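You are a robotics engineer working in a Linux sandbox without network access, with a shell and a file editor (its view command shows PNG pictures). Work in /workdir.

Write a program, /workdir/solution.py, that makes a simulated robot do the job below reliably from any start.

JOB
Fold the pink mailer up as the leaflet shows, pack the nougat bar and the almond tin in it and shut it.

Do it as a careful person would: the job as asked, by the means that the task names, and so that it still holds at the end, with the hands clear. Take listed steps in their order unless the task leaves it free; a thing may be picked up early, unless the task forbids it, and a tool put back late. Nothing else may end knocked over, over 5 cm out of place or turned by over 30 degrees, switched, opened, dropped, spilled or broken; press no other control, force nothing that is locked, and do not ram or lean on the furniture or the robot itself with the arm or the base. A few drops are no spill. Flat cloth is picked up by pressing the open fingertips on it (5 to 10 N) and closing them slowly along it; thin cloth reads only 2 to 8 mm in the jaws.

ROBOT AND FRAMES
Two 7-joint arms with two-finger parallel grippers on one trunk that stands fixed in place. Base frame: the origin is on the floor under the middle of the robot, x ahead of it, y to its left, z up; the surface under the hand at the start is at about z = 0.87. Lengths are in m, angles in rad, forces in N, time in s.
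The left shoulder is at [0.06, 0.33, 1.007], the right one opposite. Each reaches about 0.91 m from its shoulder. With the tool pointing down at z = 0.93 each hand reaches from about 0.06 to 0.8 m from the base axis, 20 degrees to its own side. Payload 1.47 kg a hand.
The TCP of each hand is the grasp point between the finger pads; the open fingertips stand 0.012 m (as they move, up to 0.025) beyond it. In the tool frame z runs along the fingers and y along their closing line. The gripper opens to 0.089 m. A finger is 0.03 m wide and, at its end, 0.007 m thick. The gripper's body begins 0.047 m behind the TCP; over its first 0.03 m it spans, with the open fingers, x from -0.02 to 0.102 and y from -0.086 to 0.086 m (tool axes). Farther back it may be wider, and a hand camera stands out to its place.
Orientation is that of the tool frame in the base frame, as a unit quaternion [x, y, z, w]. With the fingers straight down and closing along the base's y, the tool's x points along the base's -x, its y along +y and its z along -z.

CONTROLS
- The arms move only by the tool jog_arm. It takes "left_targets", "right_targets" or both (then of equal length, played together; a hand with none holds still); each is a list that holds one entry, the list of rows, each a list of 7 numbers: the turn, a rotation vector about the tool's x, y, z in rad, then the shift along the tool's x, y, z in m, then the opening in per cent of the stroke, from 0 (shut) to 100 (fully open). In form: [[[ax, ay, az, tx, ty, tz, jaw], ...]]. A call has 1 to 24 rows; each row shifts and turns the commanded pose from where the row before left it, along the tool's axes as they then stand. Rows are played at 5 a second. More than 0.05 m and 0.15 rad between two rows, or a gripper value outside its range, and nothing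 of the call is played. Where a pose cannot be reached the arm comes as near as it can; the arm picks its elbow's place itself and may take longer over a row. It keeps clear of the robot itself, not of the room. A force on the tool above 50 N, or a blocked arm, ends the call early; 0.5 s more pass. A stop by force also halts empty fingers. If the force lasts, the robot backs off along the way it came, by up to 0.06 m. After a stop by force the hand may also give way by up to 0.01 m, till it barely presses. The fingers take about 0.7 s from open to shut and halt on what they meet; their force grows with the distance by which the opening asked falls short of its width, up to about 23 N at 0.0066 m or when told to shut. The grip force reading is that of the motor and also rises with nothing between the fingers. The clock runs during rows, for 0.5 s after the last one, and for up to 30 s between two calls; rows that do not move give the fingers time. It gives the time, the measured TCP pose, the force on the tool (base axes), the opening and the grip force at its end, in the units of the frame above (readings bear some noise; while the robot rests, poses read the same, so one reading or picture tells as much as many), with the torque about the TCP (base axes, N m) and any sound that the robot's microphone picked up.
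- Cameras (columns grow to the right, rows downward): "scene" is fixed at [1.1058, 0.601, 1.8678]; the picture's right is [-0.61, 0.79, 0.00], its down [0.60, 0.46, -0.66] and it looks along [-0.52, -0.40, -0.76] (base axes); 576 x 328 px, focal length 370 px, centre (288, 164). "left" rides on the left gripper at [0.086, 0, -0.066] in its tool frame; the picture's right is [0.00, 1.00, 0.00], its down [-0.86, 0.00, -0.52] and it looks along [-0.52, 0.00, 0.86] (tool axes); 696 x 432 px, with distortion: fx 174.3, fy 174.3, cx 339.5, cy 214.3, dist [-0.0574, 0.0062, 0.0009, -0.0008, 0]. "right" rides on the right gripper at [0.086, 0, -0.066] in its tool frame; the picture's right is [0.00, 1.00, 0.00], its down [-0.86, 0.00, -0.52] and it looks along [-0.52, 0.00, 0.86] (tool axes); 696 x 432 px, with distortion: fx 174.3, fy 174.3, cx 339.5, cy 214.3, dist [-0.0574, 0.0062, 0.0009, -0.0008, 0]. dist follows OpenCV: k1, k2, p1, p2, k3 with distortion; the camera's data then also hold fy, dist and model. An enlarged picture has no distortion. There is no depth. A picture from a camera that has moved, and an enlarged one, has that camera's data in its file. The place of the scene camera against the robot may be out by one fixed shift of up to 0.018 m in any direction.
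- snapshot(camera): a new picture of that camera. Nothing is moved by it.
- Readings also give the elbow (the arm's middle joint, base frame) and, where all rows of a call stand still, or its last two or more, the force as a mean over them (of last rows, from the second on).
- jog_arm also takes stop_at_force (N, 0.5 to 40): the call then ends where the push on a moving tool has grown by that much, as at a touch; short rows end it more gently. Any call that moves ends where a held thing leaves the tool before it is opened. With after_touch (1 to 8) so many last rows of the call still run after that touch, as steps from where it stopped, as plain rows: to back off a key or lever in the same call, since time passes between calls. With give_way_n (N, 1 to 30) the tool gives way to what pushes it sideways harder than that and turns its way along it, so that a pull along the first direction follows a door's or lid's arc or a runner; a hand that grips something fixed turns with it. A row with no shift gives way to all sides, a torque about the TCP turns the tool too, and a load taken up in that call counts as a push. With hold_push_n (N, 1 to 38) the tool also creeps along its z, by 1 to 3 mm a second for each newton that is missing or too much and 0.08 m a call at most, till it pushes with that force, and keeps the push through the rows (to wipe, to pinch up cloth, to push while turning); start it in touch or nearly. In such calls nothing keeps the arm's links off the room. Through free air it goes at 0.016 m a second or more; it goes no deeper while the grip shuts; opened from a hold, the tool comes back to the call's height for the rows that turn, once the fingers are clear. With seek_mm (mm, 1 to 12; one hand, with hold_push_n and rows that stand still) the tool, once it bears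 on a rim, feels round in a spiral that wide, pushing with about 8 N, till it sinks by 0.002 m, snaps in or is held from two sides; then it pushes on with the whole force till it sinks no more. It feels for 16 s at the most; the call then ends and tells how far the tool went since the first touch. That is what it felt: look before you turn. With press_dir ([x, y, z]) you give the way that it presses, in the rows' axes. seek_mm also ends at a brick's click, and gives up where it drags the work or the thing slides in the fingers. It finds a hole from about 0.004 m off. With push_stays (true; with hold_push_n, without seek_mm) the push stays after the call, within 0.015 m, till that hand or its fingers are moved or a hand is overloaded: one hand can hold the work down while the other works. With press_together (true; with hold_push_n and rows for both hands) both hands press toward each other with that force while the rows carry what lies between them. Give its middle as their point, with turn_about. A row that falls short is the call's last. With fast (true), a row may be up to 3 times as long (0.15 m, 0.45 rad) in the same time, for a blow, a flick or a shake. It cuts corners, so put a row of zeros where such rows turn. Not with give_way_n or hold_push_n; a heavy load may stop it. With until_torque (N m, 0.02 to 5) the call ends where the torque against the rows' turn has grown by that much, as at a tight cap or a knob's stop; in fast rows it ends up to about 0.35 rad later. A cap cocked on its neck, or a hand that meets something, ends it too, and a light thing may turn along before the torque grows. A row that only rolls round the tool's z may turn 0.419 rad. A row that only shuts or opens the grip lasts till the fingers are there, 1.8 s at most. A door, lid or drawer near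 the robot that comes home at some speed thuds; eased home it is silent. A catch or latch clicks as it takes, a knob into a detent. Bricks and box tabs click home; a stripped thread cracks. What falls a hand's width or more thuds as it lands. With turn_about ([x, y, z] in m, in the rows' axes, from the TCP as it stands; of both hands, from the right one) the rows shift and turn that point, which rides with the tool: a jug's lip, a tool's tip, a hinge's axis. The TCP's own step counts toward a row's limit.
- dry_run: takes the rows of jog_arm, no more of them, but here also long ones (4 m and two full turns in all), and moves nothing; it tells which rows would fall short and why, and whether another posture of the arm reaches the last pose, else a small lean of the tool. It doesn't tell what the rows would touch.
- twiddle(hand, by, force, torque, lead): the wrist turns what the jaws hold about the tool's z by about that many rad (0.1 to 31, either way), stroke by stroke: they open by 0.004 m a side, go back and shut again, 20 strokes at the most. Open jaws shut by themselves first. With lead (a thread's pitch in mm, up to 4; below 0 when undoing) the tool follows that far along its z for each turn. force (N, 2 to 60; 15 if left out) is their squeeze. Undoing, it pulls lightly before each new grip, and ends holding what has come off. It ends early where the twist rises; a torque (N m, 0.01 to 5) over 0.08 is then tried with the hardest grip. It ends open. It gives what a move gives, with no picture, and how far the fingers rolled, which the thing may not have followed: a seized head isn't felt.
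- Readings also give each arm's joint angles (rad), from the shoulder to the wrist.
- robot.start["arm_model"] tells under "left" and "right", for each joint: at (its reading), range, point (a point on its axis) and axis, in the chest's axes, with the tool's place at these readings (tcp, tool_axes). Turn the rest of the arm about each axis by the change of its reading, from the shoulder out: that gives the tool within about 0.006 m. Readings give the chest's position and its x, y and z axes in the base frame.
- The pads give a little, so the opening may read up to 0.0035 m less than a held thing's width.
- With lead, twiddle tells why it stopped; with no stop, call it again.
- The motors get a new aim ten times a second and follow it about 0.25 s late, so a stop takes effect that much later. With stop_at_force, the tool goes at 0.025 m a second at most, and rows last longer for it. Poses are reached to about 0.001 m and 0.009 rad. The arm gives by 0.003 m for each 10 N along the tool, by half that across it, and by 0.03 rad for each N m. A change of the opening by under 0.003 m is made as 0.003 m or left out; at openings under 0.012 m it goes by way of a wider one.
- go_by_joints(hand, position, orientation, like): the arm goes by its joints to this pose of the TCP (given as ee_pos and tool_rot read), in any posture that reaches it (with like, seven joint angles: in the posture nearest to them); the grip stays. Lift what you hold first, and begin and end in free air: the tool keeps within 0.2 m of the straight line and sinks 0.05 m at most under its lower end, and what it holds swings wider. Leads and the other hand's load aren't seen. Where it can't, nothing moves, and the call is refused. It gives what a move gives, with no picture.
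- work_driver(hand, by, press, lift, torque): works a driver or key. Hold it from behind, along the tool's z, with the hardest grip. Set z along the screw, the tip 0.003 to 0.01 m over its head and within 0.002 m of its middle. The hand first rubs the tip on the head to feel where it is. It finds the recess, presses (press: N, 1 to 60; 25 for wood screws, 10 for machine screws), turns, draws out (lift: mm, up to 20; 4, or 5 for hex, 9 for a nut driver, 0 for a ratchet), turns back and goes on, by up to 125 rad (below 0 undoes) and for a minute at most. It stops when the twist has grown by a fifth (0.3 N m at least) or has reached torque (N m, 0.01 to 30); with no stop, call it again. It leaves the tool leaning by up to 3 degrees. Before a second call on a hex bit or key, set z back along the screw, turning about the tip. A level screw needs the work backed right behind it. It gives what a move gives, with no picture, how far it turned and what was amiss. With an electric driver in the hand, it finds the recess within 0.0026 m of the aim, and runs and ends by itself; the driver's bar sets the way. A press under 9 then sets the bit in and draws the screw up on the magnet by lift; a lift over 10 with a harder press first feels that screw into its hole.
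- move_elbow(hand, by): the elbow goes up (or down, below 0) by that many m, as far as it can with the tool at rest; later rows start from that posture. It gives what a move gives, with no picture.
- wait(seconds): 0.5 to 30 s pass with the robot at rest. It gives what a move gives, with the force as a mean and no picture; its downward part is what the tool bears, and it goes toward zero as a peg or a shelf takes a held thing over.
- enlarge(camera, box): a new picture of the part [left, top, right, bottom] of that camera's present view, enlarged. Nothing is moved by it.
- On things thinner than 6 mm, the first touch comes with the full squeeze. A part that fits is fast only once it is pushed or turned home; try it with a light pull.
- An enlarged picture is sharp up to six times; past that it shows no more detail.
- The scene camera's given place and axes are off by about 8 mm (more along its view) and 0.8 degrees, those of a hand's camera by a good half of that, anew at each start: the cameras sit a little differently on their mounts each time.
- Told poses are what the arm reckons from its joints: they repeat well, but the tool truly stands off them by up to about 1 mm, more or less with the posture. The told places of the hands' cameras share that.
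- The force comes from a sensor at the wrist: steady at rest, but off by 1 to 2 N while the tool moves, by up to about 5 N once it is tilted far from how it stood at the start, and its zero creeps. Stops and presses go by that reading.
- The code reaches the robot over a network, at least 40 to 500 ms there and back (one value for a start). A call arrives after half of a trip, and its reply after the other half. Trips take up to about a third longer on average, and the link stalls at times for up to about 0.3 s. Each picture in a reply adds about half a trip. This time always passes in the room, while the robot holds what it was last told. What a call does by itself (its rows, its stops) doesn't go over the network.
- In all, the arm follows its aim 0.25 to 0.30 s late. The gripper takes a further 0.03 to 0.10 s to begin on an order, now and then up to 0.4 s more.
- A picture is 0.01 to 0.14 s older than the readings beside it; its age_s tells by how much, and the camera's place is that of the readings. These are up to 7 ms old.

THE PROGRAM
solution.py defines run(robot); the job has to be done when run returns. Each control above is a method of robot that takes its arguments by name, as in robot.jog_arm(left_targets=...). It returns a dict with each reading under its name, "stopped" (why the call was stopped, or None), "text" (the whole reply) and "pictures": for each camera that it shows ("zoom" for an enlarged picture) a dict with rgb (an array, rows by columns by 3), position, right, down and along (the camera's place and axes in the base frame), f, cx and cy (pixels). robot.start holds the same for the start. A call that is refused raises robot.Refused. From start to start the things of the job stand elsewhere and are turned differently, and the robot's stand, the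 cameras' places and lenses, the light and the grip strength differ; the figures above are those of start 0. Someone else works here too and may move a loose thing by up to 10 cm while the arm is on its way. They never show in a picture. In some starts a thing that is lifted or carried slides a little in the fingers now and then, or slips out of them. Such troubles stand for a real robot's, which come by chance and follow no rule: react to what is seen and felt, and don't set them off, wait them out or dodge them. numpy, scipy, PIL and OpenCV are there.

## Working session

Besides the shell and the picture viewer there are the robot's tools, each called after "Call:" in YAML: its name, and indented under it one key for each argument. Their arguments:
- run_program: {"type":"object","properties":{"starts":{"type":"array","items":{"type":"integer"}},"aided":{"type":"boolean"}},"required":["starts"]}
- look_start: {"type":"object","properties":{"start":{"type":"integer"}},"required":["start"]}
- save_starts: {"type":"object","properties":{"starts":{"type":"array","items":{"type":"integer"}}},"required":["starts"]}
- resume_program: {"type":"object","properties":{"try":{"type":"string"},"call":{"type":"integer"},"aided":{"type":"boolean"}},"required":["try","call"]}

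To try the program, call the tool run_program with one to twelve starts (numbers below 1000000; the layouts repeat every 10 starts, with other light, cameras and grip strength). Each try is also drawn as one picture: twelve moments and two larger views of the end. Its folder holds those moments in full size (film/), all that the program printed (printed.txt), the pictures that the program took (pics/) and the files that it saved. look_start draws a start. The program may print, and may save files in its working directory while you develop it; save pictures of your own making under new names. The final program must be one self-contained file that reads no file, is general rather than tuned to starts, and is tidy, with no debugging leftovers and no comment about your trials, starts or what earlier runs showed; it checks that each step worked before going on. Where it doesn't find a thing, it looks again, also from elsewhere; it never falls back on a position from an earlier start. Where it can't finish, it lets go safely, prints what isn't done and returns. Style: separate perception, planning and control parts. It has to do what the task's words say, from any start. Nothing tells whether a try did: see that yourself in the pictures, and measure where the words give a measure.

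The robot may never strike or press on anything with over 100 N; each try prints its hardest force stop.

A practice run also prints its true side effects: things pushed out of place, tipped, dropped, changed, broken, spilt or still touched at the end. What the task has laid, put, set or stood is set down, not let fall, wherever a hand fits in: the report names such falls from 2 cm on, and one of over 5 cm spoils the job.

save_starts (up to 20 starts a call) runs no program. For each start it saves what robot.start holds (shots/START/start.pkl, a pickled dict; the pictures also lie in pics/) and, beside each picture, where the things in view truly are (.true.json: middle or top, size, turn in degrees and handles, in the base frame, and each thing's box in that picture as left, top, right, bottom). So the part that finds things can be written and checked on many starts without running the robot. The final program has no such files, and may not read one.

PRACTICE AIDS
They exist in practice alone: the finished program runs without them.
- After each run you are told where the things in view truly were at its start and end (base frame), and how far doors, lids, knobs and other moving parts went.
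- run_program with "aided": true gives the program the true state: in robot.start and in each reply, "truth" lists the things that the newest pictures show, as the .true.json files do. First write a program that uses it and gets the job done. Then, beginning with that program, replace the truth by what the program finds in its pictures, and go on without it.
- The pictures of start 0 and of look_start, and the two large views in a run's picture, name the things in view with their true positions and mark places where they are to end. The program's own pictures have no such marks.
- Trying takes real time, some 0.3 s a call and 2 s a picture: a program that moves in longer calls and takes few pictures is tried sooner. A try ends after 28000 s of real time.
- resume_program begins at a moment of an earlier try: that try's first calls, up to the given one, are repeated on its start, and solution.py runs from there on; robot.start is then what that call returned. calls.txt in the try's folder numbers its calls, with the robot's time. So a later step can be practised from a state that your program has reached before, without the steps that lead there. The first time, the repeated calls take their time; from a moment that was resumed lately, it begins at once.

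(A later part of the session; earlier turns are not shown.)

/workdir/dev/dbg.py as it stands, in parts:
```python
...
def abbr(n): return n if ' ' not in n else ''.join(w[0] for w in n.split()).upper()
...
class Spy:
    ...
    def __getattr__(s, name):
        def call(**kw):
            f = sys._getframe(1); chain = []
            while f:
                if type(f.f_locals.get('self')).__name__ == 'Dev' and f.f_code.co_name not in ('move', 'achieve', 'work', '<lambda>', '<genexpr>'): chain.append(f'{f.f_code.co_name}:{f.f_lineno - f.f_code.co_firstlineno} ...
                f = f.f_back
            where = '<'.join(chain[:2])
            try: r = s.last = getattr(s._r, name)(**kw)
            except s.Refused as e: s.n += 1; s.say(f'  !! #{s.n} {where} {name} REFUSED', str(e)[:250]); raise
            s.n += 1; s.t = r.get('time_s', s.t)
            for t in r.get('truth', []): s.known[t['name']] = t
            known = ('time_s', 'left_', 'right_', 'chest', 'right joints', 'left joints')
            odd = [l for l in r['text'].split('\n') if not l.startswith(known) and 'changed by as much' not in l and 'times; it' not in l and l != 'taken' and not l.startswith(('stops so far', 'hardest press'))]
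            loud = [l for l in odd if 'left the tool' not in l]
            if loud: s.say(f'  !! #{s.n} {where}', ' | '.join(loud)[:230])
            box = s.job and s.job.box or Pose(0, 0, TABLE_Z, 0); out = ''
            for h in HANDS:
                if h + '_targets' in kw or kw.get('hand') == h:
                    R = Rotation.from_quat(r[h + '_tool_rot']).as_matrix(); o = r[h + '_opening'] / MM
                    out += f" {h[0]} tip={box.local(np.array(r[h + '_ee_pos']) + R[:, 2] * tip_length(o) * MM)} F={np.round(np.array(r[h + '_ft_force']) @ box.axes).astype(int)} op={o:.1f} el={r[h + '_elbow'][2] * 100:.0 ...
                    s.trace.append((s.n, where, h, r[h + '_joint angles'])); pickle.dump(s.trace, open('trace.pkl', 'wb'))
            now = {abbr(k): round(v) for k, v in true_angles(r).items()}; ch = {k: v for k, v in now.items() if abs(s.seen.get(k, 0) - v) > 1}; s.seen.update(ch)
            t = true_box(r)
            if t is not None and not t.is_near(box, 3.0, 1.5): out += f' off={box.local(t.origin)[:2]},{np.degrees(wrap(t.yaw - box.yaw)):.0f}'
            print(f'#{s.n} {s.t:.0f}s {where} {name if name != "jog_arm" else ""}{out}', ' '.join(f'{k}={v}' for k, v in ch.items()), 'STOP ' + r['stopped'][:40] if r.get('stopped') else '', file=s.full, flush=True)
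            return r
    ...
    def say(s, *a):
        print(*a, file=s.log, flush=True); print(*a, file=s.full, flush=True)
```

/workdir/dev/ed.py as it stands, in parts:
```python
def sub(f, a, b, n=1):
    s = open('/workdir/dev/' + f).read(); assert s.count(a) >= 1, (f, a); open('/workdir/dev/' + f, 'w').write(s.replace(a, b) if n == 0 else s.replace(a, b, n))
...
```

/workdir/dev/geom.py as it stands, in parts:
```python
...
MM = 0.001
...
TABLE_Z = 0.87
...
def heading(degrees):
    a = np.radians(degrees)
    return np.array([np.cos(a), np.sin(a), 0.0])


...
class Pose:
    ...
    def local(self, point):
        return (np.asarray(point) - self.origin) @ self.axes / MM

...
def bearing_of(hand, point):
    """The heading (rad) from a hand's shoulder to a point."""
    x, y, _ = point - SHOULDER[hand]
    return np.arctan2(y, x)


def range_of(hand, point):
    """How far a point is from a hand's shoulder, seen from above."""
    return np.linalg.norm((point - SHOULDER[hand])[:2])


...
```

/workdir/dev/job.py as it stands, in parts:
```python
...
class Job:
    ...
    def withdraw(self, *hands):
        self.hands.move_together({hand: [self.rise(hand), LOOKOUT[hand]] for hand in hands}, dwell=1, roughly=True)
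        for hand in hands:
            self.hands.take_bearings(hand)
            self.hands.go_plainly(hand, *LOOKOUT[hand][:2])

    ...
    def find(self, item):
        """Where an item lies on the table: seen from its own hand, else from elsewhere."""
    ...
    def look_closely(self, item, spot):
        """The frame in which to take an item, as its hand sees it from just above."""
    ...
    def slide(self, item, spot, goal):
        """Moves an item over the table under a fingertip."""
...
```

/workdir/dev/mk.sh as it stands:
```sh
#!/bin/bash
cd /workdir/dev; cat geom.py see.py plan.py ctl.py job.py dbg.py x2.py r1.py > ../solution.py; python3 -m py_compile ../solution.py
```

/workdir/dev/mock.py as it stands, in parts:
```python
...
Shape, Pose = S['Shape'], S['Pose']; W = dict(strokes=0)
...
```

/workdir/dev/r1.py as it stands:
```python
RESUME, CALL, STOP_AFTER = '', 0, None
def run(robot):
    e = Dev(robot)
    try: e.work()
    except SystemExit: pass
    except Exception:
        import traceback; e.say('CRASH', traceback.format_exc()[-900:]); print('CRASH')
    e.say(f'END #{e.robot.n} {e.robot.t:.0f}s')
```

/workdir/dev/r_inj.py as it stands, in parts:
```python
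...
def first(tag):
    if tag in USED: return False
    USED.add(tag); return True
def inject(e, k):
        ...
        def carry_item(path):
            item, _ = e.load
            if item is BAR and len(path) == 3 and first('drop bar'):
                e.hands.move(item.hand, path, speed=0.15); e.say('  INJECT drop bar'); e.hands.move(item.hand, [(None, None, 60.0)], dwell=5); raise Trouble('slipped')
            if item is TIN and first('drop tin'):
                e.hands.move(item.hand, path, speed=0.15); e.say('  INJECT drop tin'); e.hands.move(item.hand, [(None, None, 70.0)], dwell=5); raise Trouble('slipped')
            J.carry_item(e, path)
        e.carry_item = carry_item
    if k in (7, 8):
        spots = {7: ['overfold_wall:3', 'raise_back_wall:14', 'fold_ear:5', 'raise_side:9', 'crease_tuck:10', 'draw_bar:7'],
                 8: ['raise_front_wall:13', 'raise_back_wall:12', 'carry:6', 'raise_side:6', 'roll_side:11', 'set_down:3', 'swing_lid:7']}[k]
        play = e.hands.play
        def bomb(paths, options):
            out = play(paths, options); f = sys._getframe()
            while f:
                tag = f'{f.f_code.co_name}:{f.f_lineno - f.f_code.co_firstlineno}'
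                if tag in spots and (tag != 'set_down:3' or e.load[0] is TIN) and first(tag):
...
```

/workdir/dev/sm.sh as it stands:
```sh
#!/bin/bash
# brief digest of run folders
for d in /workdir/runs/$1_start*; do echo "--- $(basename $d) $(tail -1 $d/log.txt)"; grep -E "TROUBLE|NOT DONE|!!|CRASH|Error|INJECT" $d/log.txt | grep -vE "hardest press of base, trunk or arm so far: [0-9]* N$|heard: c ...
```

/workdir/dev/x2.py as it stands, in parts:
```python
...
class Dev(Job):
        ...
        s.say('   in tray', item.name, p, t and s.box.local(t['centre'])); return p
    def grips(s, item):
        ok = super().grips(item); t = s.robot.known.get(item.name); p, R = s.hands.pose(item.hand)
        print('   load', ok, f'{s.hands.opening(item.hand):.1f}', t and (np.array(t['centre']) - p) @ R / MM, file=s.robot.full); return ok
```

```bash
cd /workdir/dev; cat > /tmp/e.py <<'E'
from ed import *
sub('dbg.py', "            now = {abbr(k)", """                elif h + '_ft_force' in r and np.linalg.norm(r[h + '_ft_force']) > 12: out += f" ({h[0]} F={np.round(np.array(r[h + '_ft_force']) @ box.axes).astype(int)} z={(r[h + '_ee_pos'][2] - TABLE_Z) / MM:.1f})"
            now = {abbr(k)""")
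sub('r_inj.py', "    if k in (7, 8):", """    if k == 9:
        def pick(item):
            if first('far' + item.name):
                spot = e.look_closely(item, e.find(item)); b = heading(np.degrees(bearing_of(item.hand, spot.origin)))
                e.slide(item, spot, Pose(*(spot.origin + b * (0.77 - range_of(item.hand, spot.origin))), spot.yaw)); e.withdraw(item.hand)
                e.say('  INJECT far', item.name, f'{range_of(item.hand, e.find(item).origin):.3f}')
            J.pick(e, item)
        e.pick = pick
    if k in (7, 8):""")
sub('x2.py', "    def grips(s, item):", """    def slide(s, item, spot, goal):
        super().slide(item, spot, goal); t = s.robot.known.get(item.name)
        s.say('   slid', item.name, goal.local(spot.origin), 'now off', t and goal.local(np.array(t['centre'])))
    def grips(s, item):""")
E
PYTHONPATH=. python3 /tmp/e.py; sed -n 47,56p dbg.py | cut -c1-150; for k in 0 3 4 5 7 8 9; do echo "RESUME, CALL, STOP_AFTER, KIND = '', 0, None, $k" > r1.py; cat r_inj.py >> r1.py; ./mk.sh; python3 mock.py 2>&1 | grep -E "INJECT|CRASH|Error|END" | tr '\n' ';' | cut -c1-400; echo; done;  echo "RESUME, CALL, STOP_AFTER, KIND = '', 0, None, None" > r1.py; cat r_inj.py >> r1.py; ./mk.sh
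```

```text
            loud = [l for l in odd if 'left the tool' not in l]
            if loud: s.say(f'  !! #{s.n} {where}', ' | '.join(loud)[:230])
            box = s.job and s.job.box or Pose(0, 0, TABLE_Z, 0); out = ''
            for h in HANDS:
                if h + '_targets' in kw or kw.get('hand') == h:
                    R = Rotation.from_quat(r[h + '_tool_rot']).as_matrix(); o = r[h + '_opening'] / MM
                    out += f" {h[0]} tip={box.local(np.array(r[h + '_ee_pos']) + R[:, 2] * tip_length(o) * MM)} F={np.round(np.array(r[h + '_ft_force'
                    s.trace.append((s.n, where, h, r[h + '_joint angles'])); pickle.dump(s.trace, open('trace.pkl', 'wb'))
                elif h + '_ft_force' in r and np.linalg.norm(r[h + '_ft_force']) > 12: out += f" ({h[0]} F={np.round(np.array(r[h + '_ft_force']) @ bo
            now = {abbr(k): round(v) for k, v in true_angles(r).items()}; ch = {k: v for k, v in now.items() if abs(s.seen.get(k, 0) - v) > 1}; s.seen
END #385 862s;

  INJECT bad shut;END #360 813s;

  INJECT bad shut;END #360 811s;

END #361 815s;

  INJECT stop in crease_tuck:10;END #372 818s;

  INJECT stop in set_down:3;  INJECT stop in swing_lid:7;END #368 811s;

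  INJECT far almond tin 0.581;END #380 851s;
```

Call:
run_program:
  starts: [40,42,43,44,45,47,48,49]
  aided: true

```text
start 40: the program ran to its end; ended at 1086 s after 431 calls; force stops 0; side effects: none; picture: runs/058_start40/film.png
truly, at the start (base frame, m): pink mailer middle [0.603, 0.062, 0.871], turned 165.0 degrees; nougat bar middle [0.662, -0.239, 0.879], turned 75.0 degrees; pink mailer inside top [0.602, 0.059, 0.873], turned 165.0 degrees; almond tin middle [0.64, 0.388, 0.88], turned 77.0 degrees; mailer leaflet middle [0.446, 0.559, 1.003], turned 84.0 degrees
truly, at the end (base frame, m): pink mailer middle [0.486, -0.075, 0.871], turned 100.0 degrees; pink mailer inside top [0.482, -0.075, 0.873], turned 100.0 degrees; almond tin middle [0.466, -0.08, 0.883], turned 87.0 degrees; pink mailer right wall top middle [0.472, 0.009, 0.934], turned to 92.9 degrees (shut 90.0, open 0.0); pink mailer left wall top middle [0.5, -0.159, 0.934], turned to 92.8 degrees (shut 90.0, open 0.0); pink mailer right lid wing middle [0.473, 0.001, 0.909], turned to 89.6 degrees (shut 90.0, open 0.0); pink mailer right outer wall middle [0.472, 0.013, 0.903], turned to 89.6 degrees (shut 90.0, open 0.0); pink mailer right inner wall middle [0.473, 0.006, 0.903], turned to 86.4 degrees (shut 90.0, open 0.0); pink mailer right front ear middle [0.503, 0.015, 0.902], turned to 89.5 degrees (shut 90.0, open 0.0); pink mailer left outer wall middle [0.501, -0.162, 0.903], turned to 89.6 degrees (shut 90.0, open 0.0); pink mailer left lid wing middle [0.498, -0.151, 0.909], turned to 89.0 degrees (shut 90.0, open 0.0); pink mailer left inner wall middle [0.5, -0.155, 0.903], turned to 86.6 degrees (shut 90.0, open 0.0); pink mailer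 lid middle [0.486, -0.075, 0.932], turned to 91.2 degrees (shut 90.0, open 0.0); pink mailer back wall middle [0.431, -0.084, 0.903], turned to 91.2 degrees (shut 90.0, open 0.0); pink mailer tuck flap middle [0.539, -0.066, 0.902], turned to 88.4 degrees (shut 90.0, open 0.0); pink mailer front wall middle [0.542, -0.065, 0.903], turned to 89.2 degrees (shut 90.0, open 0.0)
truly, parts that move: pink mailer tuck flap turns from 90 (shut) to 0 (open) degrees: 0 at the start, 0 to 115.4 on the way, 88.4 at the end; pink mailer right lid wing turns from 90 (shut) to 0 (open) degrees: 0 at the start, 0 to 152.2 on the way, 89.6 at the end; pink mailer lid turns from 90 (shut) to 0 (open) degrees: 0 at the start, -67 to 91.2 on the way, 91.2 at the end; pink mailer left lid wing turns from 90 (shut) to 0 (open) degrees: 0 at the start, 0 to 149.9 on the way, 89 at the end; pink mailer right inner wall turns from 90 (shut) to 0 (open) degrees: -0 at the start, -0 to 109.7 on the way, 86.4 at the end; pink mailer right wall top turns from 90 (shut) to 0 (open) degrees: -0 at the start, -0 to 99 on the way, 92.9 at the end; pink mailer right outer wall turns from 90 (shut) to 0 (open) degrees: 0 at the start, 0 to 90.5 on the way, 89.6 at the end; pink mailer right front ear turns from 90 (shut) to 0 (open) degrees: 0 at the start, -25.9 to 156.3 on the way, 89.5 at the end
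The mailer is folded, packed and shut.

start 42: the program ran to its end; ended at 1164 s after 451 calls; force stops 0; side effects: none; picture: runs/058_start42/film.png
truly, at the start (base frame, m): pink mailer middle [0.581, -0.102, 0.871], turned -49.0 degrees; nougat bar middle [0.625, -0.327, 0.879], turned -94.0 degrees; pink mailer inside top [0.584, -0.099, 0.873], turned -49.0 degrees; almond tin middle [0.66, 0.272, 0.88], turned 107.0 degrees; mailer leaflet middle [0.483, 0.416, 1.003], turned 91.0 degrees
truly, at the end (base frame, m): pink mailer middle [0.487, -0.074, 0.871], turned 99.0 degrees; pink mailer inside top [0.483, -0.075, 0.873], turned 99.0 degrees; almond tin middle [0.466, -0.079, 0.883], turned 116.0 degrees; pink mailer right wall top middle [0.474, 0.01, 0.934], turned to 91.8 degrees (shut 90.0, open 0.0); pink mailer left wall top middle [0.5, -0.159, 0.935], turned to 89.3 degrees (shut 90.0, open 0.0); pink mailer right outer wall middle [0.473, 0.013, 0.903], turned to 89.6 degrees (shut 90.0, open 0.0); pink mailer right lid wing middle [0.474, 0.0, 0.909], turned to 94.6 degrees (shut 90.0, open 0.0); pink mailer right inner wall middle [0.474, 0.006, 0.903], turned to 87.6 degrees (shut 90.0, open 0.0); pink mailer right front ear middle [0.505, 0.015, 0.902], turned to 89.5 degrees (shut 90.0, open 0.0); pink mailer left outer wall middle [0.501, -0.162, 0.903], turned to 89.6 degrees (shut 90.0, open 0.0); pink mailer left lid wing middle [0.498, -0.15, 0.909], turned to 91.0 degrees (shut 90.0, open 0.0); pink mailer left inner wall middle [0.5, -0.155, 0.904], turned to 90.1 degrees (shut 90.0, open 0.0); pink mailer lid middle [0.487, -0.074, 0.932], turned to 91.2 degrees (shut 90.0, open 0.0); pink mailer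 back wall middle [0.432, -0.083, 0.903], turned to 91.1 degrees (shut 90.0, open 0.0); mailer leaflet middle [0.484, 0.417, 1.003], turned 91.0 degrees; pink mailer tuck flap middle [0.54, -0.066, 0.902], turned to 88.3 degrees (shut 90.0, open 0.0)
truly, parts that move: pink mailer right front ear turns from 90 (shut) to 0 (open) degrees: 0 at the start, -28.5 to 155.2 on the way, 89.5 at the end; pink mailer front wall turns from 90 (shut) to 0 (open) degrees: -0 at the start, -0 to 147.2 on the way, 89.3 at the end; pink mailer right outer wall turns from 90 (shut) to 0 (open) degrees: 0 at the start, 0 to 90.5 on the way, 89.6 at the end; pink mailer right wall top turns from 90 (shut) to 0 (open) degrees: -0 at the start, -0 to 98.2 on the way, 91.8 at the end; pink mailer left front ear turns from 90 (shut) to 0 (open) degrees: 0 at the start, -28.5 to 158.2 on the way, 89.5 at the end; pink mailer right inner wall turns from 90 (shut) to 0 (open) degrees: -0 at the start, -0 to 109.5 on the way, 87.6 at the end; pink mailer left inner wall turns from 90 (shut) to 0 (open) degrees: -0 at the start, -0 to 111.7 on the way, 90.1 at the end; pink mailer left wall top turns from 90 (shut) to 0 (open) degrees: -0 at the start, -0 to 90.6 on the way, 89.3 at the end
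The mailer is folded, packed and shut.

start 43: the program ran to its end; ended at 1156 s after 477 calls; force stops 0; side effects: none; picture: runs/058_start43/film.png
truly, at the start (base frame, m): pink mailer middle [0.621, -0.038, 0.871], turned 68.0 degrees; nougat bar middle [0.64, -0.449, 0.879], turned 168.0 degrees; pink mailer inside top [0.618, -0.037, 0.873], turned 68.0 degrees; almond tin middle [0.658, 0.26, 0.88], turned 90.0 degrees; pink mailer left inner wall middle [0.549, -0.213, 0.871], turned to -0.0 degrees (shut 90.0, open 0.0); pink mailer left wall top middle [0.562, -0.182, 0.871], turned to -0.0 degrees (shut 90.0, open 0.0); pink mailer tuck flap middle [0.384, 0.06, 0.871], turned to 0.0 degrees (shut 90.0, open 0.0); pink mailer left back ear middle [0.499, -0.107, 0.871], turned to 0.0 degrees (shut 90.0, open 0.0); pink mailer left outer wall middle [0.576, -0.149, 0.871], turned to 0.0 degrees (shut 90.0, open 0.0); pink mailer left lid wing middle [0.422, -0.064, 0.871], turned to 0.0 degrees (shut 90.0, open 0.0); pink mailer right lid wing middle [0.498, 0.121, 0.871], turned to 0.0 degrees (shut 90.0, open 0.0); pink mailer lid middle [0.46, 0.028, 0.871], turned to 0.0 degrees (shut 90.0, open 0.0); pink mailer left front ear middle [0.66, -0.173, 0.871], turned to 0.0 degrees (shut 90.0, open 0.0); pink mailer right back ear middle [0.583, 0.096, 0.871], turned to -0.0 degrees (shut 90.0, open 0.0); pink mailer back wall middle [0.54, -0.005, 0.871], turned to -0.0 degrees (shut 90.0, open 0.0); mailer leaflet middle [0.455, 0.443, 1.003], turned 87.0 degrees
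truly, at the end (base frame, m): pink mailer middle [0.485, -0.082, 0.871], turned 99.0 degrees; pink mailer inside top [0.481, -0.083, 0.873], turned 99.0 degrees; almond tin middle [0.466, -0.086, 0.883], turned 99.0 degrees; pink mailer right wall top middle [0.472, 0.002, 0.934], turned to 92.8 degrees (shut 90.0, open 0.0); pink mailer left wall top middle [0.499, -0.166, 0.934], turned to 92.7 degrees (shut 90.0, open 0.0); pink mailer right outer wall middle [0.471, 0.005, 0.903], turned to 89.6 degrees (shut 90.0, open 0.0); pink mailer right lid wing middle [0.472, -0.008, 0.909], turned to 93.5 degrees (shut 90.0, open 0.0); pink mailer right inner wall middle [0.472, -0.002, 0.903], turned to 86.5 degrees (shut 90.0, open 0.0); pink mailer left outer wall middle [0.5, -0.17, 0.903], turned to 89.6 degrees (shut 90.0, open 0.0); pink mailer right front ear middle [0.503, 0.007, 0.902], turned to 89.7 degrees (shut 90.0, open 0.0); pink mailer left lid wing middle [0.496, -0.158, 0.909], turned to 92.1 degrees (shut 90.0, open 0.0); pink mailer left inner wall middle [0.498, -0.163, 0.903], turned to 86.6 degrees (shut 90.0, open 0.0); pink mailer lid middle [0.485, -0.082, 0.932], turned to 91.5 degrees (shut 90.0, open 0.0); pink mailer back wall middle [0.43, -0.091, 0.903], turned to 90.9 degrees (shut 90.0, open 0.0); pink mailer tuck flap middle [0.538, -0.074, 0.902], turned to 88.1 degrees (shut 90.0, open 0.0); pink mailer front wall middle [0.541, -0.073, 0.903], turned to 89.5 degrees (shut 90.0, open 0.0)
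truly, parts that move: pink mailer left inner wall turns from 90 (shut) to 0 (open) degrees: -0 at the start, -0 to 109.5 on the way, 86.6 at the end; pink mailer left wall top turns from 90 (shut) to 0 (open) degrees: -0 at the start, -0 to 98.4 on the way, 92.7 at the end; pink mailer tuck flap turns from 90 (shut) to 0 (open) degrees: 0 at the start, 0 to 115.7 on the way, 88.1 at the end; pink mailer left back ear turns from 90 (shut) to 0 (open) degrees: 0 at the start, -66.4 to 152.6 on the way, 89.5 at the end; pink mailer left outer wall turns from 90 (shut) to 0 (open) degrees: 0 at the start, 0 to 90.4 on the way, 89.6 at the end; pink mailer left lid wing turns from 90 (shut) to 0 (open) degrees: 0 at the start, 0 to 162.2 on the way, 92.1 at the end; pink mailer right lid wing turns from 90 (shut) to 0 (open) degrees: 0 at the start, 0 to 163.3 on the way, 93.5 at the end; pink mailer lid turns from 90 (shut) to 0 (open) degrees: 0 at the start, -70.3 to 91.5 on the way, 91.5 at the end
The mailer is folded, packed and shut.

start 44: the program ran to its end; ended at 969 s after 408 calls; force stops 0; side effects: none; picture: runs/058_start44/film.png
truly, at the start (base frame, m): pink mailer middle [0.517, 0.129, 0.871], turned 162.0 degrees; nougat bar middle [0.671, -0.126, 0.879], turned 48.0 degrees; pink mailer inside top [0.516, 0.125, 0.873], turned 162.0 degrees; almond tin middle [0.689, 0.443, 0.88], turned 57.0 degrees; mailer leaflet middle [0.439, 0.618, 1.003], turned 88.0 degrees; pink mailer right lid wing middle [0.368, -0.007, 0.871], turned to 0.0 degrees (shut 90.0, open 0.0); pink mailer lid middle [0.464, -0.037, 0.871], turned to 0.0 degrees (shut 90.0, open 0.0); pink mailer tuck flap middle [0.439, -0.116, 0.871],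 turned to 0.0 degrees (shut 90.0, open 0.0); pink mailer right back ear middle [0.386, 0.08, 0.871], turned to -0.0 degrees (shut 90.0, open 0.0); pink mailer back wall middle [0.49, 0.045, 0.871], turned to -0.0 degrees (shut 90.0, open 0.0); pink mailer left lid wing middle [0.56, -0.068, 0.871], turned to 0.0 degrees (shut 90.0, open 0.0); pink mailer right outer wall middle [0.403, 0.165, 0.871], turned to 0.0 degrees (shut 90.0, open 0.0); pink mailer left back ear middle [0.596, 0.013, 0.871], turned to 0.0 degrees (shut 90.0, open 0.0); pink mailer right wall top middle [0.369, 0.176, 0.871], turned to -0.0 degrees (shut 90.0, open 0.0); pink mailer right inner wall middle [0.337, 0.186, 0.871], turned to -0.0 degrees (shut 90.0, open 0.0); pink mailer left outer wall middle [0.631, 0.093, 0.871], turned to 0.0 degrees (shut 90.0, open 0.0)
truly, at the end (base frame, m): pink mailer middle [0.477, -0.087, 0.871], turned 93.0 degrees; pink mailer inside top [0.473, -0.087, 0.873], turned 93.0 degrees; almond tin middle [0.459, -0.087, 0.883], turned 60.0 degrees; pink mailer right wall top middle [0.473, -0.002, 0.934], turned to 92.1 degrees (shut 90.0, open 0.0); pink mailer left wall top middle [0.481, -0.172, 0.934], turned to 92.7 degrees (shut 90.0, open 0.0); pink mailer right outer wall middle [0.473, 0.001, 0.903], turned to 89.6 degrees (shut 90.0, open 0.0); pink mailer right lid wing middle [0.473, -0.011, 0.909], turned to 91.7 degrees (shut 90.0, open 0.0); pink mailer left outer wall middle [0.482, -0.176, 0.903], turned to 89.6 degrees (shut 90.0, open 0.0); pink mailer right inner wall middle [0.474, -0.006, 0.903], turned to 87.2 degrees (shut 90.0, open 0.0); pink mailer left lid wing middle [0.48, -0.164, 0.909], turned to 91.1 degrees (shut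 90.0, open 0.0); pink mailer left inner wall middle [0.481, -0.168, 0.903], turned to 86.6 degrees (shut 90.0, open 0.0); pink mailer right front ear middle [0.505, -0.001, 0.902], turned to 89.5 degrees (shut 90.0, open 0.0); pink mailer lid middle [0.477, -0.087, 0.932], turned to 91.4 degrees (shut 90.0, open 0.0); pink mailer back wall middle [0.421, -0.09, 0.903], turned to 90.9 degrees (shut 90.0, open 0.0); pink mailer tuck flap middle [0.531, -0.085, 0.902], turned to 88.2 degrees (shut 90.0, open 0.0); pink mailer front wall middle [0.534, -0.084, 0.903], turned to 89.5 degrees (shut 90.0, open 0.0)
truly, parts that move: pink mailer right lid wing turns from 90 (shut) to 0 (open) degrees: 0 at the start, 0 to 160.7 on the way, 91.7 at the end; pink mailer lid turns from 90 (shut) to 0 (open) degrees: 0 at the start, -66.4 to 91.5 on the way, 91.4 at the end; pink mailer tuck flap turns from 90 (shut) to 0 (open) degrees: 0 at the start, 0 to 135.9 on the way, 88.2 at the end; pink mailer right back ear turns from 90 (shut) to 0 (open) degrees: -0 at the start, -53.7 to 154.3 on the way, 89.5 at the end; pink mailer back wall turns from 90 (shut) to 0 (open) degrees: -0 at the start, -0 to 153.6 on the way, 90.9 at the end; pink mailer left lid wing turns from 90 (shut) to 0 (open) degrees: 0 at the start, 0 to 162.6 on the way, 91.1 at the end; pink mailer right outer wall turns from 90 (shut) to 0 (open) degrees: 0 at the start, 0 to 90.4 on the way, 89.6 at the end; pink mailer left back ear turns from 90 (shut) to 0 (open) degrees: 0 at the start, -53.7 to 151.7 on the way, 89.5 at the end
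shut the lid: stopped in row 6 (left hand): the held thing left the tool; the commanded pose is now the measured one
The mailer is folded, packed and shut.

start 45: the program ran to its end; ended at 1546 s after 619 calls; force stops 0; side effects: none; picture: runs/058_start45/film.png
truly, at the start (base frame, m): pink mailer middle [0.554, 0.05, 0.871], turned 154.0 degrees; nougat bar middle [0.573, -0.273, 0.879], turned -9.0 degrees; pink mailer inside top [0.552, 0.047, 0.873], turned 154.0 degrees; almond tin middle [0.632, 0.357, 0.88], turned 90.0 degrees; pink mailer right inner wall middle [0.384, 0.133, 0.871], turned to -0.0 degrees (shut 90.0, open 0.0); pink mailer right front ear middle [0.493, 0.176, 0.871], turned to 0.0 degrees (shut 90.0, open 0.0); pink mailer right wall top middle [0.415, 0.118, 0.871], turned to -0.0 degrees (shut 90.0, open 0.0); pink mailer right outer wall middle [0.446, 0.103, 0.871], turned to 0.0 degrees (shut 90.0, open 0.0); pink mailer tuck flap middle [0.442, -0.181, 0.871], turned to 0.0 degrees (shut 90.0, open 0.0); pink mailer right lid wing middle [0.387, -0.063, 0.871], turned to 0.0 degrees (shut 90.0, open 0.0); pink mailer right back ear middle [0.417, 0.02, 0.871], turned to 0.0 degrees (shut 90.0, open 0.0); pink mailer front wall middle [0.592, 0.129, 0.871], turned to -0.0 degrees (shut 90.0, open 0.0); pink mailer lid middle [0.478, -0.107, 0.871], turned to 0.0 degrees (shut 90.0, open 0.0); mailer leaflet middle [0.422, 0.569, 1.003], turned 81.0 degrees; pink mailer back wall middle [0.515, -0.029, 0.871], turned to -0.0 degrees (shut 90.0, open 0.0); pink mailer left lid wing middle [0.568, -0.151, 0.871], turned to 0.0 degrees (shut 90.0, open 0.0)
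truly, at the end (base frame, m): pink mailer middle [0.403, -0.141, 0.871], turned 105.0 degrees; nougat bar middle [0.422, -0.138, 0.882], turned -90.0 degrees; pink mailer inside top [0.399, -0.142, 0.873], turned 105.0 degrees; almond tin middle [0.374, -0.136, 0.883], turned 95.0 degrees; pink mailer left lid wing middle [0.426, -0.212, 0.948], turned to 96.1 degrees (shut 90.0, open 0.0); pink mailer left wall top middle [0.425, -0.223, 0.934], turned to 92.5 degrees (shut 90.0, open 0.0); pink mailer tuck flap middle [0.447, -0.129, 1.024], turned to -30.0 degrees (shut 90.0, open 0.0); pink mailer left outer wall middle [0.426, -0.226, 0.903], turned to 89.6 degrees (shut 90.0, open 0.0); pink mailer left inner wall middle [0.424, -0.219, 0.903], turned to 86.9 degrees (shut 90.0, open 0.0); pink mailer lid middle [0.393, -0.144, 0.966], turned to 53.2 degrees (shut 90.0, open 0.0); pink mailer right lid wing middle [0.386, -0.066, 0.948], turned to 90.8 degrees (shut 90.0, open 0.0); pink mailer right wall top middle [0.381, -0.059, 0.934], turned to 93.6 degrees (shut 90.0, open 0.0); pink mailer right outer wall middle [0.38, -0.056, 0.903], turned to 89.6 degrees (shut 90.0, open 0.0); pink mailer back wall middle [0.349, -0.156, 0.903], turned to 91.2 degrees (shut 90.0, open 0.0); pink mailer front wall middle [0.458, -0.126, 0.903], turned to 89.7 degrees (shut 90.0, open 0.0)
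truly, parts that move: pink mailer right inner wall turns from 90 (shut) to 0 (open) degrees: -0 at the start, -0 to 113.2 on the way, 85.7 at the end; pink mailer right front ear turns from 90 (shut) to 0 (open) degrees: 0 at the start, -25.1 to 156.7 on the way, 89.5 at the end; pink mailer right wall top turns from 90 (shut) to 0 (open) degrees: -0 at the start, -0 to 99 on the way, 93.6 at the end; pink mailer right outer wall turns from 90 (shut) to 0 (open) degrees: 0 at the start, 0 to 90.5 on the way, 89.6 at the end; pink mailer tuck flap turns from 90 (shut) to 0 (open) degrees: 0 at the start, -85.3 to 115.6 on the way, -30 at the end; pink mailer right lid wing turns from 90 (shut) to 0 (open) degrees: 0 at the start, 0 to 168.1 on the way, 90.8 at the end; pink mailer right back ear turns from 90 (shut) to 0 (open) degrees: 0 at the start, -61.5 to 157.9 on the way, 89.5 at the end; pink mailer front wall turns from 90 (shut) to 0 (open) degrees: -0 at the start, -0 to 145.5 on the way, 89.7 at the end
swing the lid forward: stopped in row 14 (left hand): the held thing left the tool; the commanded pose is now the measured one
swing the lid forward: the mailer is not to be seen
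shut the lid: something is in the way of the left hand
shut the lid: something is in the way of the left hand
shut the lid: something is in the way of the left hand
shut the lid: something is in the way of the left hand
shut the lid: something is in the way of the left hand
Stopped: 5 tries have failed. Not done: shut the lid.

start 47: the program ran to its end; ended at 1312 s after 533 calls; force stops 0; side effects: none; picture: runs/058_start47/film.png
truly, at the start (base frame, m): pink mailer middle [0.576, 0.013, 0.871], turned -4.0 degrees; nougat bar middle [0.618, -0.272, 0.879], turned -21.0 degrees; pink mailer inside top [0.576, 0.017, 0.873], turned -4.0 degrees; almond tin middle [0.587, 0.368, 0.88], turned 84.0 degrees; pink mailer left back ear middle [0.472, 0.107, 0.871], turned to 0.0 degrees (shut 90.0, open 0.0); pink mailer left inner wall middle [0.387, 0.026, 0.871], turned to -0.0 degrees (shut 90.0, open 0.0); pink mailer left lid wing middle [0.488, 0.194, 0.871], turned to 0.0 degrees (shut 90.0, open 0.0); pink mailer left wall top middle [0.422, 0.024, 0.871], turned to -0.0 degrees (shut 90.0, open 0.0); pink mailer left front ear middle [0.46, -0.066, 0.871], turned to 0.0 degrees (shut 90.0, open 0.0); pink mailer left outer wall middle [0.456, 0.021, 0.871], turned to 0.0 degrees (shut 90.0, open 0.0); pink mailer front wall middle [0.57, -0.075, 0.871], turned to -0.0 degrees (shut 90.0, open 0.0); pink mailer back wall middle [0.582, 0.101, 0.871], turned to -0.0 degrees (shut 90.0, open 0.0); pink mailer lid middle [0.588, 0.187, 0.871], turned to 0.0 degrees (shut 90.0, open 0.0); pink mailer tuck flap middle [0.594, 0.269, 0.871], turned to 0.0 degrees (shut 90.0, open 0.0); pink mailer right front ear middle [0.68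, -0.081, 0.871], turned to 0.0 degrees (shut 90.0, open 0.0)
truly, at the end (base frame, m): pink mailer middle [0.48, -0.076, 0.871], turned 100.0 degrees; almond tin middle [0.461, -0.079, 0.883], turned 93.0 degrees; pink mailer right wall top middle [0.465, 0.008, 0.934], turned to 92.8 degrees (shut 90.0, open 0.0); pink mailer left wall top middle [0.494, -0.16, 0.934], turned to 92.7 degrees (shut 90.0, open 0.0); pink mailer right outer wall middle [0.464, 0.012, 0.903], turned to 89.6 degrees (shut 90.0, open 0.0); pink mailer right lid wing middle [0.466, -0.001, 0.909], turned to 93.6 degrees (shut 90.0, open 0.0); pink mailer right inner wall middle [0.466, 0.004, 0.903], turned to 86.5 degrees (shut 90.0, open 0.0); pink mailer right front ear middle [0.496, 0.014, 0.902], turned to 89.6 degrees (shut 90.0, open 0.0); pink mailer left outer wall middle [0.495, -0.163, 0.903], turned to 89.6 degrees (shut 90.0, open 0.0); pink mailer left lid wing middle [0.492, -0.15, 0.909], turned to 94.9 degrees (shut 90.0, open 0.0); pink mailer left inner wall middle [0.494, -0.156, 0.903], turned to 86.6 degrees (shut 90.0, open 0.0); pink mailer lid middle [0.479, -0.076, 0.932], turned to 91.2 degrees (shut 90.0, open 0.0); pink mailer back wall middle [0.425, -0.085, 0.903], turned to 91.1 degrees (shut 90.0, open 0.0); pink mailer tuck flap middle [0.533, -0.066, 0.902], turned to 88.3 degrees (shut 90.0, open 0.0); pink mailer front wall middle [0.536, -0.066, 0.903], turned to 89.2 degrees (shut 90.0, open 0.0)
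truly, parts that move: pink mailer left back ear turns from 90 (shut) to 0 (open) degrees: 0 at the start, -67.2 to 152.2 on the way, 89.5 at the end; pink mailer left inner wall turns from 90 (shut) to 0 (open) degrees: -0 at the start, -0 to 110.5 on the way, 86.6 at the end; pink mailer left lid wing turns from 90 (shut) to 0 (open) degrees: 0 at the start, 0 to 165.7 on the way, 94.9 at the end; pink mailer left wall top turns from 90 (shut) to 0 (open) degrees: -0 at the start, -0 to 98.7 on the way, 92.7 at the end; pink mailer left front ear turns from 90 (shut) to 0 (open) degrees: 0 at the start, -11.5 to 161.1 on the way, 89.5 at the end; pink mailer left outer wall turns from 90 (shut) to 0 (open) degrees: 0 at the start, 0 to 90.4 on the way, 89.6 at the end; pink mailer front wall turns from 90 (shut) to 0 (open) degrees: -0 at the start, -0 to 140.5 on the way, 89.2 at the end; pink mailer back wall turns from 90 (shut) to 0 (open) degrees: -0 at the start, -0 to 157.7 on the way, 91.1 at the end
move the bar aside: something is in the way of the right hand
raise the front wall: injected
raise the back wall: injected
fold in the right ears: injected
roll in and lock the left side wall: injected
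draw the bar to the front wall: injected
crease the tuck flap: injected
The mailer is folded, packed and shut.

start 48: the program ran to its end; ended at 1264 s after 551 calls; force stops 0; side effects: none; picture: runs/058_start48/film.png
truly, at the start (base frame, m): pink mailer middle [0.637, -0.024, 0.871], turned 55.0 degrees; nougat bar middle [0.709, -0.371, 0.879], turned -71.0 degrees; pink mailer inside top [0.634, -0.022, 0.873], turned 55.0 degrees; almond tin middle [0.688, 0.252, 0.88], turned 126.0 degrees; pink mailer tuck flap middle [0.425, 0.123, 0.871], turned to 0.0 degrees (shut 90.0, open 0.0); pink mailer lid middle [0.493, 0.076, 0.871], turned to 0.0 degrees (shut 90.0, open 0.0); pink mailer left lid wing middle [0.436, -0.007, 0.871], turned to 0.0 degrees (shut 90.0, open 0.0); pink mailer right lid wing middle [0.55, 0.158, 0.871], turned to 0.0 degrees (shut 90.0, open 0.0); pink mailer back wall middle [0.564, 0.026, 0.871], turned to -0.0 degrees (shut 90.0, open 0.0); pink mailer left back ear middle [0.503, -0.065, 0.871], turned to 0.0 degrees (shut 90.0, open 0.0); pink mailer right back ear middle [0.628, 0.116, 0.871], turned to -0.0 degrees (shut 90.0, open 0.0)
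truly, at the end (base frame, m): pink mailer middle [0.475, -0.079, 0.871], turned 98.0 degrees; pink mailer inside top [0.471, -0.08, 0.873], turned 98.0 degrees; almond tin middle [0.455, -0.081, 0.883], turned 134.0 degrees; pink mailer right wall top middle [0.463, 0.005, 0.934], turned to 92.8 degrees (shut 90.0, open 0.0); pink mailer left wall top middle [0.487, -0.163, 0.934], turned to 92.8 degrees (shut 90.0, open 0.0); pink mailer right lid wing middle [0.463, -0.003, 0.909], turned to 89.7 degrees (shut 90.0, open 0.0); pink mailer right outer wall middle [0.462, 0.009, 0.903], turned to 89.6 degrees (shut 90.0, open 0.0); pink mailer right inner wall middle [0.463, 0.002, 0.903], turned to 86.6 degrees (shut 90.0, open 0.0); pink mailer right front ear middle [0.494, 0.01, 0.902], turned to 89.7 degrees (shut 90.0, open 0.0); pink mailer left outer wall middle [0.487, -0.167, 0.903], turned to 89.6 degrees (shut 90.0, open 0.0); pink mailer left lid wing middle [0.485, -0.156, 0.909], turned to 89.0 degrees (shut 90.0, open 0.0); pink mailer left inner wall middle [0.486, -0.16, 0.903], turned to 86.5 degrees (shut 90.0, open 0.0); pink mailer lid middle [0.474, -0.079, 0.932], turned to 91.2 degrees (shut 90.0, open 0.0); pink mailer back wall middle [0.419, -0.087, 0.903], turned to 91.2 degrees (shut 90.0, open 0.0); pink mailer tuck flap middle [0.528, -0.071, 0.902], turned to 88.4 degrees (shut 90.0, open 0.0); pink mailer front wall middle [0.531, -0.071, 0.903], turned to 89.2 degrees (shut 90.0, open 0.0)
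truly, parts that move: pink mailer tuck flap turns from 90 (shut) to 0 (open) degrees: 0 at the start, 0 to 115.7 on the way, 88.4 at the end; pink mailer lid turns from 90 (shut) to 0 (open) degrees: 0 at the start, -63.3 to 91.2 on the way, 91.2 at the end; pink mailer left lid wing turns from 90 (shut) to 0 (open) degrees: 0 at the start, 0 to 162.6 on the way, 89 at the end; pink mailer right lid wing turns from 90 (shut) to 0 (open) degrees: 0 at the start, 0 to 162.5 on the way, 89.7 at the end; pink mailer back wall turns from 90 (shut) to 0 (open) degrees: -0 at the start, -0 to 153.2 on the way, 91.2 at the end; pink mailer left back ear turns from 90 (shut) to 0 (open) degrees: 0 at the start, -52.3 to 152.1 on the way, 89.5 at the end; pink mailer right back ear turns from 90 (shut) to 0 (open) degrees: -0 at the start, -52.3 to 158.3 on the way, 89.7 at the end; pink mailer left inner wall turns from 90 (shut) to 0 (open) degrees: -0 at the start, -0.2 to 111.2 on the way, 86.5 at the end
raise the front wall: injected
raise the back wall: injected
raise the back wall: injected
roll in and lock the left side wall: injected
roll in and lock the left side wall: injected
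pack the almond tin: injected
swing the lid forward: injected
The mailer is folded, packed and shut.

start 49: the program ran to its end; ended at 1069 s after 490 calls; force stops 0; side effects: none; picture: runs/058_start49/film.png
truly, at the start (base frame, m): pink mailer middle [0.571, 0.084, 0.871], turned 49.0 degrees; nougat bar middle [0.597, -0.204, 0.879], turned 16.0 degrees; pink mailer inside top [0.568, 0.087, 0.873], turned 49.0 degrees; almond tin middle [0.635, 0.418, 0.88], turned 90.0 degrees; pink mailer tuck flap middle [0.378, 0.254, 0.871], turned to 0.0 degrees (shut 90.0, open 0.0); pink mailer lid middle [0.44, 0.199, 0.871], turned to 0.0 degrees (shut 90.0, open 0.0); pink mailer left inner wall middle [0.447, -0.058, 0.871], turned to -0.0 degrees (shut 90.0, open 0.0); pink mailer left lid wing middle [0.374, 0.124, 0.871], turned to 0.0 degrees (shut 90.0, open 0.0); pink mailer right lid wing middle [0.506, 0.275, 0.871], turned to 0.0 degrees (shut 90.0, open 0.0); pink mailer left wall top middle [0.469, -0.032, 0.871], turned to -0.0 degrees (shut 90.0, open 0.0); pink mailer left outer wall middle [0.492, -0.006, 0.871], turned to 0.0 degrees (shut 90.0, open 0.0); pink mailer back wall middle [0.505, 0.143, 0.871], turned to -0.0 degrees (shut 90.0, open 0.0); pink mailer left front ear middle [0.564, -0.055, 0.871], turned to 0.0 degrees (shut 90.0, open 0.0); pink mailer left back ear middle [0.434, 0.059, 0.871], turned to 0.0 degrees (shut 90.0, open 0.0); pink mailer right back ear middle [0.579, 0.224, 0.871], turned to -0.0 degrees (shut 90.0, open 0.0); pink mailer front wall middle [0.637, 0.027, 0.871], turned to -0.0 degrees (shut 90.0, open 0.0)
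truly, at the end (base frame, m): pink mailer middle [0.475, -0.075, 0.871], turned 98.0 degrees; pink mailer inside top [0.471, -0.076, 0.873], turned 98.0 degrees; almond tin middle [0.453, -0.077, 0.883], turned 98.0 degrees; pink mailer right wall top middle [0.463, 0.009, 0.934], turned to 92.8 degrees (shut 90.0, open 0.0); pink mailer left wall top middle [0.486, -0.16, 0.934], turned to 92.8 degrees (shut 90.0, open 0.0); pink mailer right lid wing middle [0.463, 0.001, 0.909], turned to 89.4 degrees (shut 90.0, open 0.0); pink mailer right outer wall middle [0.463, 0.013, 0.903], turned to 89.6 degrees (shut 90.0, open 0.0); pink mailer right inner wall middle [0.464, 0.005, 0.903], turned to 86.5 degrees (shut 90.0, open 0.0); pink mailer right front ear middle [0.495, 0.013, 0.902], turned to 89.9 degrees (shut 90.0, open 0.0); pink mailer left outer wall middle [0.487, -0.163, 0.903], turned to 89.6 degrees (shut 90.0, open 0.0); pink mailer left lid wing middle [0.484, -0.151, 0.909], turned to 92.5 degrees (shut 90.0, open 0.0); pink mailer left inner wall middle [0.486, -0.156, 0.903], turned to 86.5 degrees (shut 90.0, open 0.0); pink mailer lid middle [0.474, -0.075, 0.932], turned to 91.2 degrees (shut 90.0, open 0.0); pink mailer back wall middle [0.419, -0.083, 0.903], turned to 91.2 degrees (shut 90.0, open 0.0); pink mailer tuck flap middle [0.528, -0.068, 0.902], turned to 88.4 degrees (shut 90.0, open 0.0); pink mailer front wall middle [0.531, -0.068, 0.903], turned to 89.2 degrees (shut 90.0, open 0.0)
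truly, parts that move: pink mailer tuck flap turns from 90 (shut) to 0 (open) degrees: 0 at the start, 0 to 115.5 on the way, 88.4 at the end; pink mailer lid turns from 90 (shut) to 0 (open) degrees: 0 at the start, -69.8 to 91.2 on the way, 91.2 at the end; pink mailer left inner wall turns from 90 (shut) to 0 (open) degrees: -0 at the start, -0 to 111.7 on the way, 86.5 at the end; pink mailer left lid wing turns from 90 (shut) to 0 (open) degrees: 0 at the start, 0 to 164.9 on the way, 92.5 at the end; pink mailer right lid wing turns from 90 (shut) to 0 (open) degrees: 0 at the start, 0 to 159.8 on the way, 89.4 at the end; pink mailer left wall top turns from 90 (shut) to 0 (open) degrees: -0 at the start, -0 to 98.4 on the way, 92.8 at the end; pink mailer left outer wall turns from 90 (shut) to 0 (open) degrees: 0 at the start, 0 to 90.5 on the way, 89.6 at the end; pink mailer back wall turns from 90 (shut) to 0 (open) degrees: -0 at the start, -0 to 156.5 on the way, 91.2 at the end
The mailer is folded, packed and shut.
```

```bash
cd /workdir/dev
./sm.sh 058 150 8 | grep -v "INJECT\|injected"; grep -h "slid\|INJECT far" /workdir/runs/058_start4[89]/log.txt; echo; grep -vE "in tray" /workdir/runs/058_start45/log.txt | sed -n '/swing the lid/,$p' | sed -E 's/ (back|front|[LR][BF]E|[LR][IOT])=(89|90)//g' | cut -c1-150 | head -60
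```

```text
--- 058_start40 END #431 1085s
  NOT DONE #236 back=88 LBE=88 LFE=92 lid=-35 RBE=96 RFE=95 tuck=21
  NOT DONE #241 back=87 LBE=88 LFE=93 LT=91 lid=-34 RBE=95 RFE=96 tuck=20
--- 058_start42 END #451 1163s
  NOT DONE #293 lid=-26 RW=59 tuck=19
  NOT DONE #298 lid=-26 RW=58 tuck=19
  NOT DONE #339 LW=71 lid=-26 RW=95 tuck=20
  NOT DONE #344 LW=71 lid=-25 RW=95 tuck=19
--- 058_start43 END #477 1155s
  NOT DONE #428 LW=91 lid=52 RW=93 tuck=53
  NOT DONE #430 LW=92 lid=52 RW=93 tuck=54
--- 058_start44 END #408 968s
  TROUBLE #399 stopped in row 6 (left hand): the held thing left the tool
--- 058_start45 END #619 1545s
  TROUBLE #390 stopped in row 14 (left hand): the held thing left the tool
  NOT DONE #412 LW=87 lid=7 RW=77 tuck=68
  !! #418 hover:2<lean_lid_back:7 right hand out of reach: row 14 (row 14: the arm is stretched; short by 0.021 m and 0.105 rad)
  !! #431 hover:2<take_handle:6 left hand out of reach: row 11 (row 11: the arm is stretched; short by 0.026 m and 0.07 rad)
  NOT DONE #481 LW=96 lid=9 RW=98 tuck=54
  NOT DONE #486 LW=96 lid=5 RW=86 tuck=54
  TROUBLE #584 something is in the way of the left hand
--- 058_start47 END #533 1311s
  TROUBLE #16 something is in the way of the right hand
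  NOT DONE #22 
  NOT DONE #200 back=0 front=67 LFE=5 RFE=-2 tuck=17
--- 058_start48 END #551 1264s
  NOT DONE #157 front=34
  NOT DONE #181 back=0 front=85 LFE=-9 RFE=-8 tuck=-1
--- 058_start49 END #490 1069s
  !! #19 withdraw:1<park_bar:2 right hand out of reach: row 2 (row 2: the arm is stretched; short by 0.025 m and 0.0 rad)
  !! #423 withdraw:1<put_in:4 left hand out of reach: row 2 (row 2: the arm is stretched; short by 0.018 m and 0.0 rad) | the left forearm leant on so
  !! #424 withdraw:1<put_in:4 the left forearm leant on something, up to 10 N
== #37 54s slide the blank within reach
   slid nougat bar [-217.2    5.4    0. ] now off [-9.  -4.7  9. ]
  INJECT far nougat bar 0.769
   slid nougat bar [137.3 -10.9   0. ] now off [ 1.9 -4.3  9. ]
== #42 70s slide the blank within reach
   slid almond tin [-184.   -28.4    0. ] now off [-5.  -1.4 10. ]
  INJECT far almond tin 0.761
   slid almond tin [140.3  21.7   0. ] now off [-2.7 -0.3 10. ]

== #387 871s swing the lid forward
  TROUBLE #390 stopped in row 14 (left hand): the held thing left the tool; the commanded pose is now the measured one
#400 survey [520. 110.] 121
#408 survey [580. -60.] 113
#412 L45 lr moved=[-11.1 -53.8],26 err=[-0.8 -1.6],-0.2 cov=0.94 lid=7/4
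  NOT DONE #412 LW=87 lid=7 RW=77 tuck=68
== #412 925s fold in the right wing
#414 L46 r moved=[-0.1 -0.2],0 err=[-0.6 -2. ],0.3 cov=0.87 
#417 L47 r moved=[-7.6 -1.8],0 err=[-0.7 -2.2],-0.1 cov=0.83 
  !! #418 hover:2<lean_lid_back:7 right hand out of reach, approached as far as the arm can: row 14 (row 14: the arm is stretched; short by 0.021 m an
  !! #419 hover:2<lean_lid_back:7 right hand out of reach, approached as far as the arm can: row 1 (row 1: the arm is stretched; short by 0.02 m and 0
#430 L48 lr moved=[-1.   1.3],1 err=[-0.  -1.6],0.3 cov=0.91 lid=-16/-16 tuck=63/54
  !! #431 hover:2<take_handle:6 left hand out of reach, approached as far as the arm can: row 11 (row 11: the arm is stretched; short by 0.026 m and 0
  !! #432 hover:2<take_handle:6 left hand out of reach, approached as far as the arm can: row 1 (row 1: the arm is stretched; short by 0.01 m and 0.01
#437 L49 r moved=[1.1 0.1],-0 err=[-0.1  0.9],0.0 cov=0.88 
#450 L50 rr moved=[-0.3  0.6],0 err=[-0.4  1.4],-0.1 cov=0.93 RW=96/96
== #450 1032s fold in the left wing
#457 L51 lr moved=[-1.6 -0.9],-0 err=[-0.7 -1.4],-0.4 cov=0.92 
#461 L52 r moved=[ 0.2 -0.8],-1 err=[-0.4 -2.2],-0.6 cov=0.84 
#473 L53 rr moved=[-0.4  0.2],0 err=[-0.7 -1.6],-0.2 cov=0.88 LW=96/96
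#481 L54 r moved=[1.7 0.3],0 err=[ 0.2 -1.2],-0.4 cov=0.57 lid=9/5 RW=98/86 tuck=54/-7
  NOT DONE #481 LW=96 lid=9 RW=98 tuck=54
#486 L55 lr moved=[ 0.1 -0. ],-0 err=[ 0.  -1.2],-0.5 cov=0.65 lid=5/4 tuck=54/-7
  NOT DONE #486 LW=96 lid=5 RW=86 tuck=54
== #486 1129s fold in the right wing
#488 L56 r moved=[-0.3  0. ],0 err=[-0.1 -1.5],-0.3 cov=0.74 tuck=54/-7
#491 L57 r moved=[-5.4 -2.8],-0 err=[-0.4 -1.2],-0.3 cov=0.66 tuck=54/-6
#502 L58 lr moved=[-0.  -0.8],-0 err=[-0.2 -1.6],-0.5 cov=0.53 lid=-13/-14 tuck=54/-7
#508 L59 r moved=[2.9 2. ],-0 err=[-0.2  1.5],0.2 cov=0.58 tuck=55/-7
#521 L60 rr moved=[ 0.5 -0.4],-0 err=[-0.4  1.6],0.2 cov=0.55 RW=100/100 tuck=55/-7
== #521 1233s fold in the left wing
#528 L61 lr moved=[-3.6 -1.1],-1 err=[-0.7 -1.6],-0.5 cov=0.51 tuck=56/-7
#532 L62 r moved=[-0.  -1.1],-1 err=[-0.7 -1.7],-1.2 cov=0.50 tuck=56/-7
#545 survey [460. -70.] 115
#546 L63 r moved=[ 3.5 15. ],14 err=[ 2.2 13.2],13.7 cov=0.55 LW=104/96 tuck=55/-6
#555 survey [510. -10.] 177
#559 survey [ 460. -190.] -15
#563 survey [ 520. -120.] -143
#567 survey [ 460. -190.] -135
#571 survey [ 460. -190.] -135
#571 L64 r moved=[-105.6   53.1],112 err=[-114.    39.9],125.7 cov=0.04 LW=104/96 lid=-15/5 RW=102/81 tuck=55/-4
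#578 survey [510. -50.] -103
#582 L65 lr moved=[-98.8 -69.1],53 err=[-0.3 -0.1],178.8 cov=0.51 LW=106/96 lid=21/5 RW=99/81 tuck=55/-4
== #582 1381s shut the lid
  TROUBLE #584 something is in the way of the left hand
#591 L66 lr moved=[  60.4 -113.1],0 err=[0.6 0.4],180.0 cov=0.70 LW=106/96 lid=87/52 RW=100/91 tuck=89/-31
  NOT DONE #591 LW=106 lid=87 RW=100 tuck=89
  TROUBLE #593 something is in the way of the left hand
#598 L67 lr moved=[-0.5  6.7],2 err=[ 0.2 -0.4],179.9 cov=0.72 LW=106/96 lid=87/53 RW=100/91 tuck=89/-30
  NOT DONE #598 LW=106 lid=87 RW=100 tuck=89
  TROUBLE #600 something is in the way of the left hand
#605 L68 lr moved=[-0.6  6.8],2 err=[ 0.3 -0.3],179.8 cov=0.68 LW=105/96 lid=87/53 RW=100/91 tuck=89/-30
  NOT DONE #605 LW=105 lid=87 RW=100 tuck=89
  TROUBLE #607 something is in the way of the left hand
#612 L69 lr moved=[-0.5  7.5],2 err=[ 0.  -0.1],179.9 cov=0.64 LW=105/96 lid=87/53 RW=101/91 tuck=89/-30
  NOT DONE #612 LW=105 lid=87 RW=101 tuck=89
  TROUBLE #614 something is in the way of the left hand
#619 L70 lr moved=[0.2 5.6],2 err=[ 0.1 -0.3],-179.9 cov=0.61 LW=105/96 lid=88/53 RW=101/91 tuck=89/-30
  NOT DONE #619 LW=105 lid=88 RW=101 tuck=89
END #619 1545s
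```

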